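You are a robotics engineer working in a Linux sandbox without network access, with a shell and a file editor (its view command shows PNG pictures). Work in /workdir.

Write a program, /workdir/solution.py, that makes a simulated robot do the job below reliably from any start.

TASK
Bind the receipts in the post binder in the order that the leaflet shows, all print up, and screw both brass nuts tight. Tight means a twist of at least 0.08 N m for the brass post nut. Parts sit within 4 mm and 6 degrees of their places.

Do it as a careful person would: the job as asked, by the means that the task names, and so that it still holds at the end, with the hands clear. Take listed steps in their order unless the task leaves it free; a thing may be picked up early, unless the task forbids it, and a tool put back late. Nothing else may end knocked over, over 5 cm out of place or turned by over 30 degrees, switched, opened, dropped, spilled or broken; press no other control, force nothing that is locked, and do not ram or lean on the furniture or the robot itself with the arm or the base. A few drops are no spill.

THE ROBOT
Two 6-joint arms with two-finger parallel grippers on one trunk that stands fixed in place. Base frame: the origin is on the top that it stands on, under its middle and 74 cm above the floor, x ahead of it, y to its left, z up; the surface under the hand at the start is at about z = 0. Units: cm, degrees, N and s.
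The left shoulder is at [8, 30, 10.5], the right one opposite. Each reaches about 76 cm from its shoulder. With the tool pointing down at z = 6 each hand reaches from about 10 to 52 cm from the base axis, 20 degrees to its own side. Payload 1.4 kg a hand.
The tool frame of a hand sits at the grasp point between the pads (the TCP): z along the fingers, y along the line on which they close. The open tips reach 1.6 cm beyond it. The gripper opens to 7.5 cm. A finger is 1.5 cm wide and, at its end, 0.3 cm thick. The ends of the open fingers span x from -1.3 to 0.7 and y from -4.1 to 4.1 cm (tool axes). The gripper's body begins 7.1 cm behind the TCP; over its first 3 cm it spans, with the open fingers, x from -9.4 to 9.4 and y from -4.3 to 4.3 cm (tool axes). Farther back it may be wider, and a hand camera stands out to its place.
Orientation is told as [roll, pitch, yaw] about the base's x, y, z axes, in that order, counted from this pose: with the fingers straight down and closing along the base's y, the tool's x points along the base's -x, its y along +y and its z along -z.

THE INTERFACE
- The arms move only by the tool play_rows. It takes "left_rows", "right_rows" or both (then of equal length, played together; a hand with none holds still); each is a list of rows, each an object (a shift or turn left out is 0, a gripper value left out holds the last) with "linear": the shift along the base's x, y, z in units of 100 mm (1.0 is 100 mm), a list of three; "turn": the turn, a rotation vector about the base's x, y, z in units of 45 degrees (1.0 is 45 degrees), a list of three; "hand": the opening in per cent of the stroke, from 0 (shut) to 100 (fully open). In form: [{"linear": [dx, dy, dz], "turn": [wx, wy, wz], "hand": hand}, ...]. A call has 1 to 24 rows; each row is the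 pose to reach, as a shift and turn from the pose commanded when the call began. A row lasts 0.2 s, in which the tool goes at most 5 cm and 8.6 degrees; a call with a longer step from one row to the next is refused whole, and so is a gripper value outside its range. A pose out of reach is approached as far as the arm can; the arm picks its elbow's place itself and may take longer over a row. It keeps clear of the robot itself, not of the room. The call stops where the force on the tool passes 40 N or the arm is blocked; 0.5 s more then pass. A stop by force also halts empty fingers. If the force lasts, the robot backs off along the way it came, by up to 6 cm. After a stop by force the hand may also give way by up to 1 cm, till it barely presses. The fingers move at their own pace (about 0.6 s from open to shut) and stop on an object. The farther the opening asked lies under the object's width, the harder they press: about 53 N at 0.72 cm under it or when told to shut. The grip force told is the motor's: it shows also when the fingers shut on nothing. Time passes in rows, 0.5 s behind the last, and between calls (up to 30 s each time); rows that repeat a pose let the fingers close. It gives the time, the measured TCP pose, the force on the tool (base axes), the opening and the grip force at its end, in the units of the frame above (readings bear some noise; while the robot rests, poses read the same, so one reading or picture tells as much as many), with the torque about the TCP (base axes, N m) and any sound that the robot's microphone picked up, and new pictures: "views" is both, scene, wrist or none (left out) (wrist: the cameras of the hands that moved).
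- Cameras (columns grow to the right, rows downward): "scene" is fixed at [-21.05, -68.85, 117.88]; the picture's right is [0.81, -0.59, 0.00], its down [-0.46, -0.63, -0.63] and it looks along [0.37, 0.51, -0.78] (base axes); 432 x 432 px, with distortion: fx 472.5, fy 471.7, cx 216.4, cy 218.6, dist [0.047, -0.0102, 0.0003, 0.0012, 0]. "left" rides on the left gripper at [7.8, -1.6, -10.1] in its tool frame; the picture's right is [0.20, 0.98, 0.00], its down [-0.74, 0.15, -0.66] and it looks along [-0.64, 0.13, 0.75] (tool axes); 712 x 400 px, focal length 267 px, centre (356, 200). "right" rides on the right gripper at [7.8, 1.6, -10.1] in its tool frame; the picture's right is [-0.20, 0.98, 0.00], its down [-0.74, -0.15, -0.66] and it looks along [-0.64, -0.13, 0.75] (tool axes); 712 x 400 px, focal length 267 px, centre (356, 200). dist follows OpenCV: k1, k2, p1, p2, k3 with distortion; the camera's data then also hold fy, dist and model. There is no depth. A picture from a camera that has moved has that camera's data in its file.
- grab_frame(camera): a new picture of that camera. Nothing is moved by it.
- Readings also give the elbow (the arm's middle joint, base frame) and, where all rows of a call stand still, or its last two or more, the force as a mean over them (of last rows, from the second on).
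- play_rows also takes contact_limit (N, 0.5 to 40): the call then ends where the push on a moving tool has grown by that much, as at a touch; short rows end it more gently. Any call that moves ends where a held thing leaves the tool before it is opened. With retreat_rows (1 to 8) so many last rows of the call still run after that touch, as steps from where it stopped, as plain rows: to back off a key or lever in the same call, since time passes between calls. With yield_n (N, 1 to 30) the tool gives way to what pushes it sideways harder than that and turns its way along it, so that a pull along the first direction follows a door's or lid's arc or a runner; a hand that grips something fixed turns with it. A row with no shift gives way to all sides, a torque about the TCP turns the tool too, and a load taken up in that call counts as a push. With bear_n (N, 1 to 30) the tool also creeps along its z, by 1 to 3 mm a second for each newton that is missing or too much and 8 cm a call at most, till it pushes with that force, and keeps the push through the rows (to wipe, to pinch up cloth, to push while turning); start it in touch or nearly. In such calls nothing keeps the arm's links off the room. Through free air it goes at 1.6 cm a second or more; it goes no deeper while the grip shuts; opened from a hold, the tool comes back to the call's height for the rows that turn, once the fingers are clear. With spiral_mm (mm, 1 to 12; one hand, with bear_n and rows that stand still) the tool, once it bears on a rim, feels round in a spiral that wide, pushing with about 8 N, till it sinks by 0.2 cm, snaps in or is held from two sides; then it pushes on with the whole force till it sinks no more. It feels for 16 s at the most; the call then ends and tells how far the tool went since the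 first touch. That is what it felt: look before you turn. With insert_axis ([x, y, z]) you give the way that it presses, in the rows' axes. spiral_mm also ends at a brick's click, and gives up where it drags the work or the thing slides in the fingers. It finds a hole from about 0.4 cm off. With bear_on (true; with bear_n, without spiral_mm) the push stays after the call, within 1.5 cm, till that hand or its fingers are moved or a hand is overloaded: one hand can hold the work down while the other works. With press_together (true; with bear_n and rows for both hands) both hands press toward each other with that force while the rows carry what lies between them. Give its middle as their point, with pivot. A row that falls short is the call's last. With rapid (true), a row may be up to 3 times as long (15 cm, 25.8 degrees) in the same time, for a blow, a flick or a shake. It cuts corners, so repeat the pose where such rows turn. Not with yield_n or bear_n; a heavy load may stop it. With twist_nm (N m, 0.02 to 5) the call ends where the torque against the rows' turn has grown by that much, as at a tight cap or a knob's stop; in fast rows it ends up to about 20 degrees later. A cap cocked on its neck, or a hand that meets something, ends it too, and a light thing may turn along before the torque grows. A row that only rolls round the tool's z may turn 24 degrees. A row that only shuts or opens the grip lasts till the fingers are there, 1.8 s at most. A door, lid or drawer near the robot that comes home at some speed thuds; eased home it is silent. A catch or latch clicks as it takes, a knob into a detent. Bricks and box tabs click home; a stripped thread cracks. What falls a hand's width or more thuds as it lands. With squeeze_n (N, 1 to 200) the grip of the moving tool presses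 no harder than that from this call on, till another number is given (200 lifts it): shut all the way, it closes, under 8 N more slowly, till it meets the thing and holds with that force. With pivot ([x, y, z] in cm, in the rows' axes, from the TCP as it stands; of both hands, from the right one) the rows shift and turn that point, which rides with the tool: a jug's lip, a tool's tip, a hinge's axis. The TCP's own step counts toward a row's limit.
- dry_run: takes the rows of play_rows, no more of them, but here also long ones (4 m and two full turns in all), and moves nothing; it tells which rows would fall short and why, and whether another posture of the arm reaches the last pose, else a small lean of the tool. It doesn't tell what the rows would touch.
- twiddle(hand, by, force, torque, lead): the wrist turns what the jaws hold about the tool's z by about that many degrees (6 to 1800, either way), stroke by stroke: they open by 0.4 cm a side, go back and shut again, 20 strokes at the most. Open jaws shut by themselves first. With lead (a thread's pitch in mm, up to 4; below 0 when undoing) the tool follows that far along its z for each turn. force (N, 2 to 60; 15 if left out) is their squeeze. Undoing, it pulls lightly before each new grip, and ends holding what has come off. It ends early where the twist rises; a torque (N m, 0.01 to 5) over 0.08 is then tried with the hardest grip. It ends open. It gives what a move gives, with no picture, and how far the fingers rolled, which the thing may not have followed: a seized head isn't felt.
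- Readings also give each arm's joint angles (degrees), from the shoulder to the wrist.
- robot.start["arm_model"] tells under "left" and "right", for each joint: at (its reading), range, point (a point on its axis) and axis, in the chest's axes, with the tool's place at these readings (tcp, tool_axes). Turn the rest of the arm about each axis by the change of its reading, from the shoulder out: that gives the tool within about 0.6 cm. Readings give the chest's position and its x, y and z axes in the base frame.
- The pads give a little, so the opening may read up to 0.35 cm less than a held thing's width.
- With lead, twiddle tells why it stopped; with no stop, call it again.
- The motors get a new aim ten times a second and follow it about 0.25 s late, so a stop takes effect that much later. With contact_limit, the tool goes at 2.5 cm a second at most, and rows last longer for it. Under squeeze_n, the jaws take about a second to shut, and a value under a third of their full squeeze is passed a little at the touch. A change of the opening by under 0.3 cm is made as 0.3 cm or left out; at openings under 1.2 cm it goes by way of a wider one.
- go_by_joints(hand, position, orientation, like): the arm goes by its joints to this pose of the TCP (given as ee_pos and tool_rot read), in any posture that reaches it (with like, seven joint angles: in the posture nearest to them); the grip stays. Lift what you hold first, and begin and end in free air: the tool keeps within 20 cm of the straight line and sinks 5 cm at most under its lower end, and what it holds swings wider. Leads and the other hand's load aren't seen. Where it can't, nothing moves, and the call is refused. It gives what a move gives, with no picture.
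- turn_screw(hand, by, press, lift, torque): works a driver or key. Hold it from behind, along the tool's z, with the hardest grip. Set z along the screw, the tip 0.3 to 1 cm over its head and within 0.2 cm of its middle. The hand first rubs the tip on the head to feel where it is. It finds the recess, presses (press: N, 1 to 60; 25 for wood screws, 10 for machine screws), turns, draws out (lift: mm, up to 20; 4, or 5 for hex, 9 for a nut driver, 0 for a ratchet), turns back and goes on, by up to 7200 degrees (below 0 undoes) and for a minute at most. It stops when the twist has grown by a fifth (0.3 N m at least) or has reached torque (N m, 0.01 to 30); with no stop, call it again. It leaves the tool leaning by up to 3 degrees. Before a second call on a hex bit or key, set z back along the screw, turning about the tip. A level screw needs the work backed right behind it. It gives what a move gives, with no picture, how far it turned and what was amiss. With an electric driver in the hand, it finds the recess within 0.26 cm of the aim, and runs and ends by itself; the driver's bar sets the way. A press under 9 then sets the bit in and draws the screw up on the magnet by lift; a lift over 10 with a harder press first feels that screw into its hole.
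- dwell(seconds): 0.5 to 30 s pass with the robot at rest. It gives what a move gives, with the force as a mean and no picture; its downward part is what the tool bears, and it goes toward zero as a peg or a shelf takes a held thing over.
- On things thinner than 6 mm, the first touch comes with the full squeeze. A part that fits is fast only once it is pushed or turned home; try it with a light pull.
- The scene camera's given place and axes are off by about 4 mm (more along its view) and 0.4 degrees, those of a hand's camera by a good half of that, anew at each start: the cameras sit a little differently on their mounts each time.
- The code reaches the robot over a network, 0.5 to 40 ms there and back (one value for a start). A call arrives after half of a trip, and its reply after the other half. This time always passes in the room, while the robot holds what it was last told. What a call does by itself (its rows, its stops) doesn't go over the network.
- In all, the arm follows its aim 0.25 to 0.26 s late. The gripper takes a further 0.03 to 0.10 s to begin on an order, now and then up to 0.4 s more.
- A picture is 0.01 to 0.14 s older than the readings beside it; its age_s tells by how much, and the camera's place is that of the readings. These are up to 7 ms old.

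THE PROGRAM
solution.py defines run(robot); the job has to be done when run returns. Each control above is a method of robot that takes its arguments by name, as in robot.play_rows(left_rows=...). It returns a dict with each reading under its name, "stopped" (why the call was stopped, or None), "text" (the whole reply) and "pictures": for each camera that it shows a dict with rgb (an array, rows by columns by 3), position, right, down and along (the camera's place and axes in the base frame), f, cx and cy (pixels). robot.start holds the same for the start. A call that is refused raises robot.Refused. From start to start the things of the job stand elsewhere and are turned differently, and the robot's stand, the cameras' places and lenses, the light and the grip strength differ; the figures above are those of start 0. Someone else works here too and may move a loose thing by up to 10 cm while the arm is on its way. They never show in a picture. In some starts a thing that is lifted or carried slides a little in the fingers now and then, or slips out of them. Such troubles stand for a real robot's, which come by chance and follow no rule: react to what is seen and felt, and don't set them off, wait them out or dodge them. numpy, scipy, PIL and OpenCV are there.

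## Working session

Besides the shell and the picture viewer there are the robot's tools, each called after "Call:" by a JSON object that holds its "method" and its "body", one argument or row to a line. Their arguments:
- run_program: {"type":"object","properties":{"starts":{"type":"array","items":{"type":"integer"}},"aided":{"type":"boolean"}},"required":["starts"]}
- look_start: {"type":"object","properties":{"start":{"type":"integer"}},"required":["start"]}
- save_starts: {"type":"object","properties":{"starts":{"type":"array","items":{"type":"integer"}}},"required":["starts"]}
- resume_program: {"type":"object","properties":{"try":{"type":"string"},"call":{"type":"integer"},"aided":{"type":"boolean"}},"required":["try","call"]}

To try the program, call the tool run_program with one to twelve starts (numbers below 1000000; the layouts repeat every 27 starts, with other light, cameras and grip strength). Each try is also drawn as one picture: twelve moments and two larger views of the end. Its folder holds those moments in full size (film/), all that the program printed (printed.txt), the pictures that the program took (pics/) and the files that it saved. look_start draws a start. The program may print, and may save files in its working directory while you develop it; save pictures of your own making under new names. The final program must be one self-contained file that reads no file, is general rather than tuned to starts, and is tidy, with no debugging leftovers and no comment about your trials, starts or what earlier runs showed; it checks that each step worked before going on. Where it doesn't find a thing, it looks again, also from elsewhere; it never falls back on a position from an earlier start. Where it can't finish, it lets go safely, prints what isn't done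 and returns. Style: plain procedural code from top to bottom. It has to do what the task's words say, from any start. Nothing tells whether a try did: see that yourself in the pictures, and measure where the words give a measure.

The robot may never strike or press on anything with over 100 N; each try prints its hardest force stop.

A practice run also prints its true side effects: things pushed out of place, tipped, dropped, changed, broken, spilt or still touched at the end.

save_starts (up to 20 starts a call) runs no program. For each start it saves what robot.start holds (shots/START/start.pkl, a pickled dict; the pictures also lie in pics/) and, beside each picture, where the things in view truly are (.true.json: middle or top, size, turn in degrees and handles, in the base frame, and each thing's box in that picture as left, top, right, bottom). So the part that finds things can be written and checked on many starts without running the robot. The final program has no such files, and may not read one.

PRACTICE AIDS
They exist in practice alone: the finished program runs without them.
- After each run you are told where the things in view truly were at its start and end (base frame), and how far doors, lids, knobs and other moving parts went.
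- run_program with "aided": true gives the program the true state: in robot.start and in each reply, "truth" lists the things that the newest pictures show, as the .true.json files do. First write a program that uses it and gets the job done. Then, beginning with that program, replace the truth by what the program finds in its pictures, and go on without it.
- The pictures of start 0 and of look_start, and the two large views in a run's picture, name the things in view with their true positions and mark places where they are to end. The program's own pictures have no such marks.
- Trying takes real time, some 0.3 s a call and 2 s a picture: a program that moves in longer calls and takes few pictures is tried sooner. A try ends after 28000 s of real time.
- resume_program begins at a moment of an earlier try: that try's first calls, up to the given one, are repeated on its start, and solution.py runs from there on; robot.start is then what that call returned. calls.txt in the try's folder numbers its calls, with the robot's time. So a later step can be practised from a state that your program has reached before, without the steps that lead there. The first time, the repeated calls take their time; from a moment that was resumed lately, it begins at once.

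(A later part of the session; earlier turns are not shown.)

```bash
cd /workdir && sed -n 1,36p src/a_core.py | cut -c1-170; sed -n 135,260p src/a_core.py; cat r3.py; cat mk; ls
```

```text
"""Binds the receipts in the post binder.  Units: cm, degrees, N.  Poses are 4 x 4 matrices."""
import itertools

import cv2
import numpy as np
from scipy.spatial.transform import Rotation

# ---------------------------------------------------------------- the robot

SIDE = {"left": 1, "right": -1}
DOWN = np.diag([-1.0, 1.0, -1.0, 1.0])
LIMITS = np.array([[-148, 173], [-88, 118], [2, 175], [-88, 88], [2, 178], [-118, 118]], float)
LAG = np.array([0.3, 1.0, 1.0, 0.8, 0.85, 0.9])  # how far friction keeps a joint behind its command
SLACK = np.array([0.25, 0.08, 0.08, 0.15, 0.3, 0.2])  # play between a motor and its link
RUN_UP = np.array([1.0, 1.5, 2.0, -2.1, 2.5, 2.0])  # joint steps that together lower the tool about straight
FINGER_END = 1.6
FINGER_MIDDLE = -0.2

arms = {}
room = {}


class Trouble(Exception):
    """A step did not work."""


# ---------------------------------------------------------------- geometry

def shift(x=0.0, y=0.0, z=0.0):
    pose = np.eye(4)
    pose[:3, 3] = x, y, z
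    return pose


def turn(x=0.0, y=0.0, z=0.0):
    pose = np.eye(4)


# ---------------------------------------------------------------- moving

def read_pose(reply, hand):
    pose = shift(*reply[hand + "_ee_pos"])
    pose[:3, :3] = Rotation.from_euler("xyz", reply[hand + "_tool_rot"], degrees=True).as_matrix()
    return pose @ DOWN


def take_readings(reply):
    for hand, arm in arms.items():
        arm["q"] = backward(hand, read_pose(reply, hand))
        arm["width"], arm["squeeze"] = reply[hand + "_gripper_width"], reply[hand + "_grasp_force"]


def start_arms(robot):
    room["robot"] = robot
    for hand, side in SIDE.items():
        mount = shift(7.81, -1.61 * side, -10.09)
        mount[:3, :3] = [[0.2030 * side, -0.7386, -0.6428], [0.9792, 0.1531 * side, 0.1332 * side], [0, -0.6565, 0.7543]]
        arms[hand] = dict(aim=read_pose(robot.start, hand), bias=np.zeros(6), offset=np.zeros(6),
                          doubt=np.eye(6) * 2.0 ** 2, mount=mount, cast=np.zeros(2), holds=None)
    take_readings(robot.start)
    for arm in arms.values():
        arm["seen_at"] = arm["q"]


def play(hand, commands, opening=None, again=True, **options):
    """Sends the joint commands as rows; once more if a force from before stops the very first.  False if they were cut short."""
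    arm = arms[hand]
    aims = [arm["aim"]]
    for command in commands:
        first, last = aims[-1], forward(hand, np.clip(command, LIMITS[:, 0] + 0.7, LIMITS[:, 1] - 0.7))
        way, rotation = last[:3, 3] - first[:3, 3], turn_of(last @ inverse(first))
        count = int(max(np.linalg.norm(way) / 4.9, np.linalg.norm(rotation) / 8.4)) + 1
        for part in np.arange(1, count + 1) / count:
            aims.append(turn(*rotation * part) @ first)
            aims[-1][:3, 3] = first[:3, 3] + way * part
    for begin in range(1, len(aims), 24):
        rows = []
        for aim in aims[begin:begin + 24]:
            rows.append({"linear": ((aim - arm["aim"])[:3, 3] / 10).tolist(),
                         "turn": (turn_of(aim @ inverse(arm["aim"])) / 45).tolist()})
            if opening is not None:
                rows[-1]["hand"] = float(np.clip(opening / 7.5 * 100, 0, 100))
        reply = room["robot"].play_rows(**{hand + "_rows": rows}, **options)
        take_readings(reply)
        arm["aim"], arm["stopped by"] = aims[begin:begin + 24][-1], reply["stopped"] or ""
        if reply["stopped"] or "out of reach" in reply["text"]:
            arm["aim"] = read_pose(reply, hand)
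            at_once = begin == 1 and "in row 1 " in arm["stopped by"] and "force" in arm["stopped by"]
            return again and at_once and play(hand, commands, opening, False, **options)
    return True


def follow(hand, path, opening=None, **options):
    """Moves through joint readings, with each joint's command ahead by what its friction takes."""
    arm = arms[hand]
    last, push, commands = arm["q"], np.zeros(6), []
    for q in path:
        moves = np.abs(q - last) > 0.12
        push, last = np.where(moves, np.sign(q - last), push), np.where(moves, q, last)
        commands.append(q + arm["bias"] + push * LAG)
    return play(hand, commands + commands[-1:], opening, **options)


def joint_line(hand, first, last):
    """Steps from one set of joint angles to another, slow at both ends."""
    a, b = forward(hand, first), forward(hand, last)
    size = max(np.linalg.norm((a - b)[:3, 3]) / 3.0, np.abs(last - first).max() / 5.5)
    count = int(size + min(size, 1.0)) + 1
    parts = np.arange(1, count + 1) / count
    return [first + (last - first) * part for part in (parts + parts ** 2 * (3 - 2 * parts)) / 2]


def reaching(hand, pose):
    q = joints_for(hand, pose)
    if leeway(q) < -2:
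        raise Trouble("a pose is out of reach")
    return q


def slide(hand, pose, opening=None, step=1.5):
    """Takes the tool straight to a pose near by."""
    first = tool_pose(hand)
    way, rotation = pose[:3, 3] - first[:3, 3], turn_of(pose @ inverse(first))
    count = int(max(np.linalg.norm(way), np.linalg.norm(rotation) / 3) / step) + 1
    path = []
    for part in np.arange(1, count + 1) / count:
        between = turn(*rotation * part) @ first
        between[:3, 3] = first[:3, 3] + way * part
        path.append(reaching(hand, between))
    if not follow(hand, path, opening):
        raise Trouble("a move was stopped")


def approach(hand, q, opening=None, learn=0.5):
    """Comes down on these joint readings with every joint going the same way as always, which takes up its play."""
    arm = arms[hand]
    lag = np.sign(RUN_UP) * LAG
    run_up = [q - RUN_UP - lag] * 3 + [q + lag - RUN_UP * left for left in (1, 0.65, 0.35, 0.15, 0, 0, 0)]
    if not play(hand, [command + arm["bias"] for command in run_up], opening):
        raise Trouble("a move was stopped")
    arm["bias"] = np.clip(arm["bias"] + learn * (q - arm["q"]), -1.5, 1.5)


def shoulder_turn(hand, q, depth):
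    """The turn of the shoulder alone that lowers the tool by so much."""
    unit = np.eye(6)[1]
    return unit * depth / (forward(hand, q) - forward(hand, q + unit))[2, 3]


def dip(hand, depth):
    """Lowers the tool by the shoulder alone, so that the other joints stay where friction holds them."""
    arm = arms[hand]
    change = shoulder_turn(hand, arm["q"], depth)
    change += np.sign(change) * LAG
    play(hand, [arm["q"] + arm["bias"] + change * part for part in (0.2, 0.4, 0.6, 0.8, 1, 1)])


def set_fingers(hand, opening, squeeze=200):
    play(hand, [backward(hand, arms[hand]["aim"])], opening, squeeze_n=squeeze)
CASES = [('038_start347', 375), ('038_start338', 434), ('038_start333', 508), ('037_start332', 352), ('037_start344', 378)]
def run(robot):
    def time_of(run, n): return float([l for l in open(f'/workdir/runs/{run}/calls.txt') if l.split()[0] == str(n)][0].split()[1])
    restore(robot, *min(CASES, key=lambda c: abs(time_of(*c) - robot.start['time_s'])))
    try:
        attempt(bind, 'strip'); look('left'); look('right'); say(bound[-1], show('strip'), show('board'))
    except Exception: say(traceback.format_exc()); raise
    finally: pickle.dump(LOG, open('log.pkl', 'wb')); say('end')
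#!/bin/bash
cd /workdir; cat src/[a-e]_*.py dev.py "$@" > solution.py; python3 -m py_compile solution.py
__pycache__
bands.pkl
bands0.pkl
bands1.pkl
colours.pkl
dev.py
dv.py
dv_old.py
e1.py
e2.py
e3.py
e4.py
e5.py
e6.py
e7.py
ed.py
fp_0.pkl
fp_1.pkl
lastpics.py
lay.py
layouts
lint.py
mk
mkfinal
mont.py
nt
o1.txt
o2.txt
off1.py
off2.py
off3.py
p1.py
p10.py
p11.py
p12.py
p13.py
p14.py
p15.py
p16.py
p17.py
p18.py
p19.py
p2.py
p20.py
p21.py
p22.py
p23.py
p24.py
p3.py
p4.py
p5.py
p6.py
p7.py
p8.py
p9.py
pics
pics.py
r1.py
r2.py
r3.py
rec_0.pkl
rec_1.pkl
runs
s1.py
s2.py
s3.py
s3p.py
s4.py
s5.py
shots
solution.py
solution_before_tidy.py
src
src_031
src_033
src_034
src_036
src_037
src_038
src_044
src_v1
start0
strip_c.pkl
strip_r0.pkl
strip_r1.pkl
studs.pkl
sum.py
t1.py
t10.py
t100.py
t101.py
t102.py
t103.py
t104.py
t105.py
t106.py
t107.py
t108.py
t109.py
t11.py
t110.py
t111.py
t112.py
t12.py
t13.py
t14.py
t15.py
t16.py
t17.py
t18.py
t19.py
t2.py
t20.py
t21.py
t22.py
t23.py
t24.py
t25.py
t26.py
t27.py
t28.py
t29.py
t3.py
t30.py
t31.py
t32.py
t33.py
t34.py
t35.py
t36.py
t37.py
t38.py
t39.py
t4.py
t40.py
t41.py
t42.py
t43.py
t44.py
t45.py
t46.py
t47.py
t48.py
t49.py
t5.py
t50.py
t51.py
t52.py
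t53.py
t54.py
t55.py
t56.py
t57.py
t58.py
t59.py
t6.py
t60.py
t61.py
t62.py
t63.py
t64.py
t65.py
t66.py
t66o.py
t67.py
t68.py
t69.py
t7.py
t70.py
t71.py
t72.py
t73.py
t74.py
t75.py
t76.py
t77.py
t78.py
t79.py
t8.out
t8.py
t80.py
t81.py
t82.py
t83.py
t84.py
t85.py
t86.py
t87.py
t88.py
t89.py
t8a.out
t8b.out
t9.py
t90.py
t91.py
t92.py
t93.py
t94.py
t95.py
t96.py
t97.py
t98.py
t99.py
truths.py
v
why.py
x1.py
x2.py
xlib.py
xv.py
```

```bash
cd /workdir; sed -n 1,80p dev.py | cut -c1-190; grep -l -i "twiddle" *.py runs/*/solution.py 2>/dev/null | head -20
```

```text
# ---- DEV
import pickle, time, traceback, json
FIRST = {}
np.set_printoptions(precision=2, suppress=True, linewidth=200)
TRUTH = {}
LOG = []
T0 = time.time()
LIMIT = 5400
class Enough(Exception): pass
class Spy:
    def __init__(s, r):
        s.r = r; s.Refused = r.Refused; s.start = r.start; s.n = 0; s.note(r.start); s.last = r.start
    def note(s, reply):
        for t in reply.get('truth') or []:
            if 'nut' not in t['name']: TRUTH[t['name']] = t
        for t in reply.get('truth') or []:
            key = (t['name'], len([k for k in FIRST if k[0] == t['name'] and np.linalg.norm(np.subtract(FIRST[k]['centre'], t['centre'])) > 1]) if 'nut' in t['name'] else 0)
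            if key not in FIRST and not room.get('moved'): FIRST[key] = t; json.dump(list(FIRST.values()), open('layout.json', 'w'))
        if reply.get('truth'):
            TRUTH['nuts'] = [t for t in reply['truth'] if 'nut' in t['name']]
    def __getattr__(s, name):
        def call(**k):
            if time.time() - T0 > LIMIT: raise Enough()
            reply = getattr(s.r, name)(**k); s.n += 1; s.note(reply)
            if name not in ('grab_frame', 'dry_run'): s.last = reply
            extra = [l for l in reply['text'].split('\n') if not l.startswith(('left_', 'right_', 'chest', 'time_s', 'stops so far')) and 'joints allow' not in l]
            if name not in ('grab_frame', 'dry_run') and (extra or reply['stopped']) and 'torque grew' not in reply['text']: say('   !!', name, reply['stopped'], extra)
            return reply
        return call
OUT = open('notes.txt', 'w')
def say(*a):
    R = room.get('robot'); print('[%d %.0fs]' % (R.n, R.last['time_s']) if R else '', *a, file=OUT, flush=True)
_look = look
def look(hand):
    import sys
    v = _look(hand); a = arms[hand]
    LOG.append(dict(n=room['robot'].n, hand=hand, q=v['q'], offset=a['offset'].copy(), doubt=a['doubt'].copy(), width=a['width'], tag=sys._getframe(1).f_code.co_name, truth=dict(TRUTH),
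                    things=dict(things), bound=list(bound), holds=a['holds'], grasped=a.get('grasped'), binder=a.get('binder'), mount=a['mount']))
    if len(LOG) % 10 == 0: pickle.dump(LOG, open('log.pkl', 'wb'))
    return v
def tname(name):
    return {'board': 'binder back board', 'cover': 'binder front cover', 'strip': 'steel clamp strip'}.get(name, name.replace(' card', ' tab card').replace(' bundle', ' banded receipt bundle
def show(name):
    if 'nut' in name: return ' '.join(f"N{t['centre']} y{t['yaw']} t{t['tilt']} z{t['foot_top_z']}" for t in TRUTH.get('nuts', []))
    t = TRUTH.get(tname(name)); return f"T{t['centre'][:2]} y{t['yaw']} t{t['tilt']} z{t['foot_top_z']}" if t else ''
def pp(p): return f"{p[:3,3]} {turn_of(p @ DOWN if p[2,2] < 0 else p)}"
def force(hand):
    r = room['robot'].last; return f"F {r[hand+'_ft_force']} T {r[hand+'_torque']} w {r[hand+'_gripper_width']} g {r[hand+'_grasp_force']}"
def note(tag, name, *a):
    if tag in ('top', 'held'):
        e = inverse(a[1]) @ a[0]['pose']; say(tag, name, 'ag %.2f seen %.2f' % (a[0]['agree'], a[0]['seen']), 'd', pp(e), show(name), show('board') if tag == 'top' and name != 'board' else '
    elif tag in ('plan', 'relay'):
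        g = a[1]; say('==', tag, name, a[0], 'flip' if g[0, 0] > 0 else 'straight', 'lean %.0f' % np.degrees(np.arcsin(g[0, 2] * -np.sign(g[0, 0]))), 'along %.0f' % g[0, 3], pp(a[2]), 'from'
    elif tag == 'dip':
        say(tag, a[0], 'exp', a[1], 'gap %.2f sunk %.2f' % a[2:4], force(a[4]) if name in NUTS + ['strip'] else '')
    elif tag == 'checkpoint': checkpoint()
    elif tag == 'stroke':
        h = a[0]; q = arms[h]['q']; say(tag, a[1], 'turns %.2f' % room['turns'][name], 'z %.2f' % a[2][2], 'at', np.abs(np.array(a[3]) - q).sum(axis=1).argmin() + 1, 'of', len(a[3]), force(h
    elif tag == 'close':
        say(tag, name, None if a[0] is None else pp(inverse(a[1]) @ a[0]), show(name))
    elif tag == 'gripped':
        say(tag, (tool_pose(a[1]) - a[0])[:3, 3], force(a[1]))
    elif tag == 'pressed down': say(tag, (tool_pose(a[0]) - a[1])[:3, 3], force(a[0]))
    elif tag == 'lowered':
        h = [h for h in arms if arms[h]['holds']][0]; say(tag, (tool_pose(h) - a[0])[:3, 3], force(h))
    else: say(tag, name, *[pp(x) if getattr(x, 'shape', 0) == (4, 4) else np.round(x, 2) if not isinstance(x, str) else x for x in a])
def checkpoint():
    pickle.dump((arms, things, bound, tight, {k: v for k, v in room.items() if k != 'robot'}), open('state_%d.pkl' % room['robot'].n, 'wb'))
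def restore(robot, run, n):
    start_arms(Spy(robot)); room['robot'].n = n
    a, t, b, ti, r = pickle.load(open(f'/workdir/runs/{run}/state_{n}.pkl', 'rb')); arms.update(a); things.update(t); bound[:] = b; tight[:] = ti; room.update({'vain searches': [], 'turns': 
e5.py
runs/013_start0/solution.py
```

```bash
cd /workdir; for r in 333 345 350; do echo == $r; grep -a -A1 "stroke" runs/038_start$r/notes.txt | grep -a -v "^--" | tail -12 | cut -c1-260; done
```

```text
== 333
[799 1782s] stroke 0 turns 5.85 z 8.58 at 39 of 39 F [4.5, -6.9, 1.9] T [-0.17, -0.1, 0.08] w 1.99 g 15.7 T[31.9, 7.5] y-88.0 t0 z[0.0, 8.3]
[804 1795s] top first nut ag 0.85 seen 1.00 d [-0.02 -0.02 -0.02] [-0.31  0.17 -0.  ] N[33.5, 12.1, 8.0] y114.0 t0 z[7.4, 8.7] N[33.7, 4.1, 8.0] y87.0 t0 z[7.4, 8.7] T[31.9, 7.5] y-88.0 t0 z[0.0, 8.3]
[806 1805s] stroke 1 turns 6.18 z 8.56 at 20 of 39 F [0.4, 0.8, -0.8] T [-0.09, 0.11, -0.22] w 1.99 g 16.0 T[31.9, 7.5] y-88.0 t0 z[0.0, 8.3]
[810 1813s] top first nut ag 0.91 seen 1.00 d [-0.    0.   -0.03] [-0.3   0.06 -0.  ] N[33.5, 12.1, 8.0] y114.0 t0 z[7.4, 8.7] N[33.7, 4.1, 8.0] y-23.0 t0 z[7.4, 8.7] T[31.9, 7.5] y-88.0 t0 z[0.0, 8.3]
[813 1822s] stroke 1 turns 6.27 z 8.53 at 12 of 12 F [-7.4, 5.5, -3.6] T [0.05, -0.04, 0.05] w 2.02 g 23.5 T[31.9, 7.4] y-88.0 t0 z[0.0, 8.3]
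[817 1829s] top first nut ag 0.85 seen 1.00 d [-0.02  0.03 -0.05] [-0.2  -0.05  0.  ] N[33.5, 12.1, 8.0] y114.0 t0 z[7.4, 8.7] N[33.7, 4.1, 8.0] y-31.0 t0 z[7.4, 8.7] T[31.9, 7.4] y-88.0 t0 z[0.0, 8.3]
[819 1833s] stroke 2 turns 6.28 z 8.48 at 1 of 39 F [5.3, -4.2, 4.4] T [0.03, -0.11, -0.1] w 2.07 g 21.0 T[31.9, 7.4] y-88.0 t0 z[0.0, 8.3]
[823 1837s] top first nut ag 0.85 seen 1.00 d [0.01 0.01 0.01] [-0.34  0.15  0.  ] N[33.5, 12.1, 8.0] y114.0 t0 z[7.4, 8.7] N[33.7, 4.1, 8.0] y-31.0 t0 z[7.4, 8.7] T[31.9, 7.4] y-88.0 t0 z[0.0, 8.3]
[826 1843s] stroke 3 turns 6.29 z 8.49 at 1 of 12 F [2.0, -1.8, 1.8] T [-0.01, -0.14, -0.09] w 2.04 g 27.1 T[31.9, 7.4] y-88.0 t0 z[0.0, 8.3]
[830 1847s] top first nut ag 0.89 seen 1.00 d [ 0.   -0.04  0.04] [-0.34  0.18 -0.  ] N[33.5, 12.1, 8.0] y114.0 t0 z[7.4, 8.7] N[33.7, 4.1, 8.0] y-31.0 t0 z[7.4, 8.7] T[31.9, 7.4] y-88.0 t0 z[0.0, 8.3]
[832 1850s] stroke 4 turns 6.30 z 8.53 at 2 of 12 F [3.4, -3.2, 3.2] T [-0.03, -0.15, -0.08] w 2.07 g 26.9 T[31.8, 7.5] y-90.0 t0 z[0.0, 8.3]
[835 1858s] end 4665 s cpu 81 14 2
== 345
[599 1391s] stroke 0 turns 5.33 z 8.62 at 40 of 40 F [6.0, -0.5, 1.4] T [-0.14, -0.15, 0.08] w 2.1 g 17.4 T[32.4, -22.6] y-90.0 t0 z[0.0, 8.3]
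[604 1404s] top first nut ag 0.83 seen 1.00 d [ 0.   -0.01 -0.05] [-0.26 -0.07 -0.  ] N[34.1, -18.0, 8.0] y152.0 t0 z[7.4, 8.7] N[34.1, -26.0, 8.1] y-63.0 t0 z[7.4, 8.7] T[32.4, -22.6] y-90.0 t0 z[0.0, 8.3]
[607 1420s] stroke 0 turns 6.00 z 8.56 at 40 of 40 F [6.6, -1.8, 1.9] T [-0.23, -0.06, 0.19] w 1.99 g 15.9 T[32.4, -22.6] y-90.0 t0 z[0.0, 8.3]
[612 1433s] top first nut ag 0.79 seen 1.00 d [-0.03  0.05 -0.08] [-0.32 -0.16 -0.  ] N[34.1, -18.0, 8.0] y152.0 t0 z[7.4, 8.7] N[34.0, -26.0, 8.0] y54.0 t0 z[7.4, 8.7] T[32.4, -22.6] y-90.0 t0 z[0.0, 8.3]
[614 1437s] stroke 1 turns 6.05 z 8.49 at 3 of 40 F [2.1, 0.7, 0.5] T [0.06, -0.15, -0.23] w 1.99 g 16.8 T[32.4, -22.6] y-90.0 t0 z[0.0, 8.3]
[618 1443s] top first nut ag 0.87 seen 1.00 d [ 0.01 -0.09  0.  ] [ 0.1 -0.3  0. ] N[34.1, -18.0, 8.0] y152.0 t0 z[7.4, 8.7] N[34.0, -26.0, 8.0] y51.0 t0 z[7.4, 8.7] T[32.4, -22.6] y-90.0 t0 z[0.0, 8.3]
[621 1451s] stroke 2 turns 6.10 z 8.49 at 7 of 12 F [1.7, 1.8, 1.5] T [0.02, -0.11, -0.2] w 1.97 g 28.3 T[32.4, -22.6] y-90.0 t0 z[0.0, 8.3]
[625 1456s] top first nut ag 0.83 seen 1.00 d [-0.01  0.02  0.03] [-0.22 -0.24 -0.  ] N[34.1, -18.0, 8.0] y152.0 t0 z[7.4, 8.7] N[34.0, -26.0, 8.0] y48.0 t0 z[7.4, 8.7] T[32.4, -22.6] y-90.0 t0 z[0.0, 8.3]
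[627 1463s] stroke 3 turns 6.15 z 8.52 at 8 of 12 F [0.5, 1.3, 0.4] T [0.02, -0.08, -0.07] w 1.97 g 27.8 T[32.4, -22.6] y-90.0 t0 z[0.0, 8.3]
[631 1469s] top first nut ag 0.87 seen 1.00 d [ 0.    0.03 -0.05] [-0.24 -0.15 -0.  ] N[34.1, -18.0, 8.0] y152.0 t0 z[7.4, 8.7] N[34.0, -26.0, 8.0] y47.0 t0 z[7.4, 8.7] T[32.4, -22.6] y-90.0 t0 z[0.0, 8.3]
[633 1475s] stroke 4 turns 6.21 z 8.47 at 8 of 12 F [0.8, 0.5, -0.8] T [-0.11, -0.04, -0.05] w 1.97 g 26.4 T[32.4, -22.6] y-91.0 t0 z[0.0, 8.3]
[637 1485s] end 3916 s cpu 69 14 2
== 350
[653 1503s] stroke 0 turns 5.87 z 8.61 at 32 of 32 F [-9.4, 6.5, -4.4] T [-0.01, -0.24, 0.07] w 2.02 g 16.9 T[32.7, 7.4] y-92.0 t0 z[0.0, 8.3]
[658 1515s] top first nut ag 0.94 seen 1.00 d [-0.01 -0.   -0.04] [-0.21 -0.31  0.  ] N[34.6, 11.9, 8.0] y-21.0 t0 z[7.4, 8.7] N[34.2, 3.9, 8.1] y-163.0 t0 z[7.4, 8.7] T[32.7, 7.4] y-92.0 t0 z[0.0, 8.3]
[661 1529s] stroke 0 turns 6.40 z 8.57 at 32 of 32 F [-8.9, 5.2, -3.8] T [0.04, -0.2, 0.22] w 2.02 g 17.3 T[32.7, 7.4] y-92.0 t0 z[0.0, 8.3]
[666 1541s] top first nut ag 0.91 seen 1.00 d [-0.   -0.   -0.06] [-0.25 -0.22 -0.  ] N[34.6, 11.9, 8.0] y-21.0 t0 z[7.4, 8.7] N[34.2, 3.9, 8.0] y19.0 t0 z[7.4, 8.7] T[32.7, 7.4] y-92.0 t0 z[0.0, 8.3]
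[668 1545s] stroke 1 turns 6.43 z 8.51 at 2 of 32 F [-0.4, 2.6, -2.1] T [-0.05, -0.06, -0.2] w 2.02 g 16.4 T[32.7, 7.4] y-92.0 t0 z[0.0, 8.3]
[672 1550s] top first nut ag 0.91 seen 1.00 d [-0.01 -0.01  0.03] [-0.34 -0.13  0.  ] N[34.6, 11.9, 8.0] y-21.0 t0 z[7.4, 8.7] N[34.2, 3.9, 8.0] y16.0 t0 z[7.4, 8.7] T[32.7, 7.4] y-92.0 t0 z[0.0, 8.3]
[674 1555s] stroke 2 turns 6.47 z 8.55 at 6 of 12 F [-0.4, 1.7, -0.1] T [-0.09, -0.02, -0.11] w 1.98 g 22.4 T[32.7, 7.4] y-92.0 t0 z[0.0, 8.3]
[678 1560s] top first nut ag 0.94 seen 1.00 d [ 0.01 -0.02  0.03] [-0.25 -0.22  0.  ] N[34.6, 11.9, 8.0] y-21.0 t0 z[7.4, 8.7] N[34.2, 3.9, 8.0] y14.0 t0 z[7.4, 8.7] T[32.7, 7.4] y-92.0 t0 z[0.0, 8.3]
[680 1565s] stroke 3 turns 6.52 z 8.57 at 6 of 12 F [-0.5, 2.2, -0.5] T [-0.06, -0.02, -0.11] w 1.98 g 22.3 T[32.7, 7.4] y-92.0 t0 z[0.0, 8.3]
[684 1571s] top first nut ag 0.89 seen 1.00 d [-0.04 -0.06  0.  ] [-0.42 -0.11  0.  ] N[34.6, 11.9, 8.0] y-21.0 t0 z[7.4, 8.7] N[34.2, 3.9, 8.0] y14.0 t0 z[7.4, 8.7] T[32.7, 7.4] y-92.0 t0 z[0.0, 8.3]
[686 1576s] stroke 4 turns 6.56 z 8.58 at 6 of 12 F [-2.5, 2.6, -1.6] T [-0.03, -0.05, -0.03] w 1.98 g 22.8 T[32.7, 7.4] y-92.0 t0 z[0.0, 8.3]
[689 1584s] end 4458 s cpu 64 14 2
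```

```bash
cd /workdir && cat > seq.py <<'E'
import sys,glob,os
from PIL import Image,ImageDraw
r=sys.argv[1];lo,hi=int(sys.argv[2]),int(sys.argv[3]);st=int(sys.argv[4]) if len(sys.argv)>4 else 1
ps=sorted([f for f in glob.glob('runs/'+r+'/pics/*.png') if 'scene' not in f and lo<=int(os.path.basename(f).split('_')[0])<=hi],key=lambda f:int(os.path.basename(f).split('_')[0]))[::st]
W,H=320,180;C=5
im=Image.new('RGB',(W*C,H*((len(ps)+C-1)//C)))
for i,p in enumerate(ps):
    t=Image.open(p).convert('RGB').resize((W,H),Image.LANCZOS);ImageDraw.Draw(t).text((4,4),os.path.basename(p),fill=(0,255,255))
    im.paste(t,(i%C*W,i//C*H))
im.save('v/a.png');print(len(ps))
E
mv seq.py picseq.py; python3 picseq.py 045_start405 545 800
```

```text
33
```

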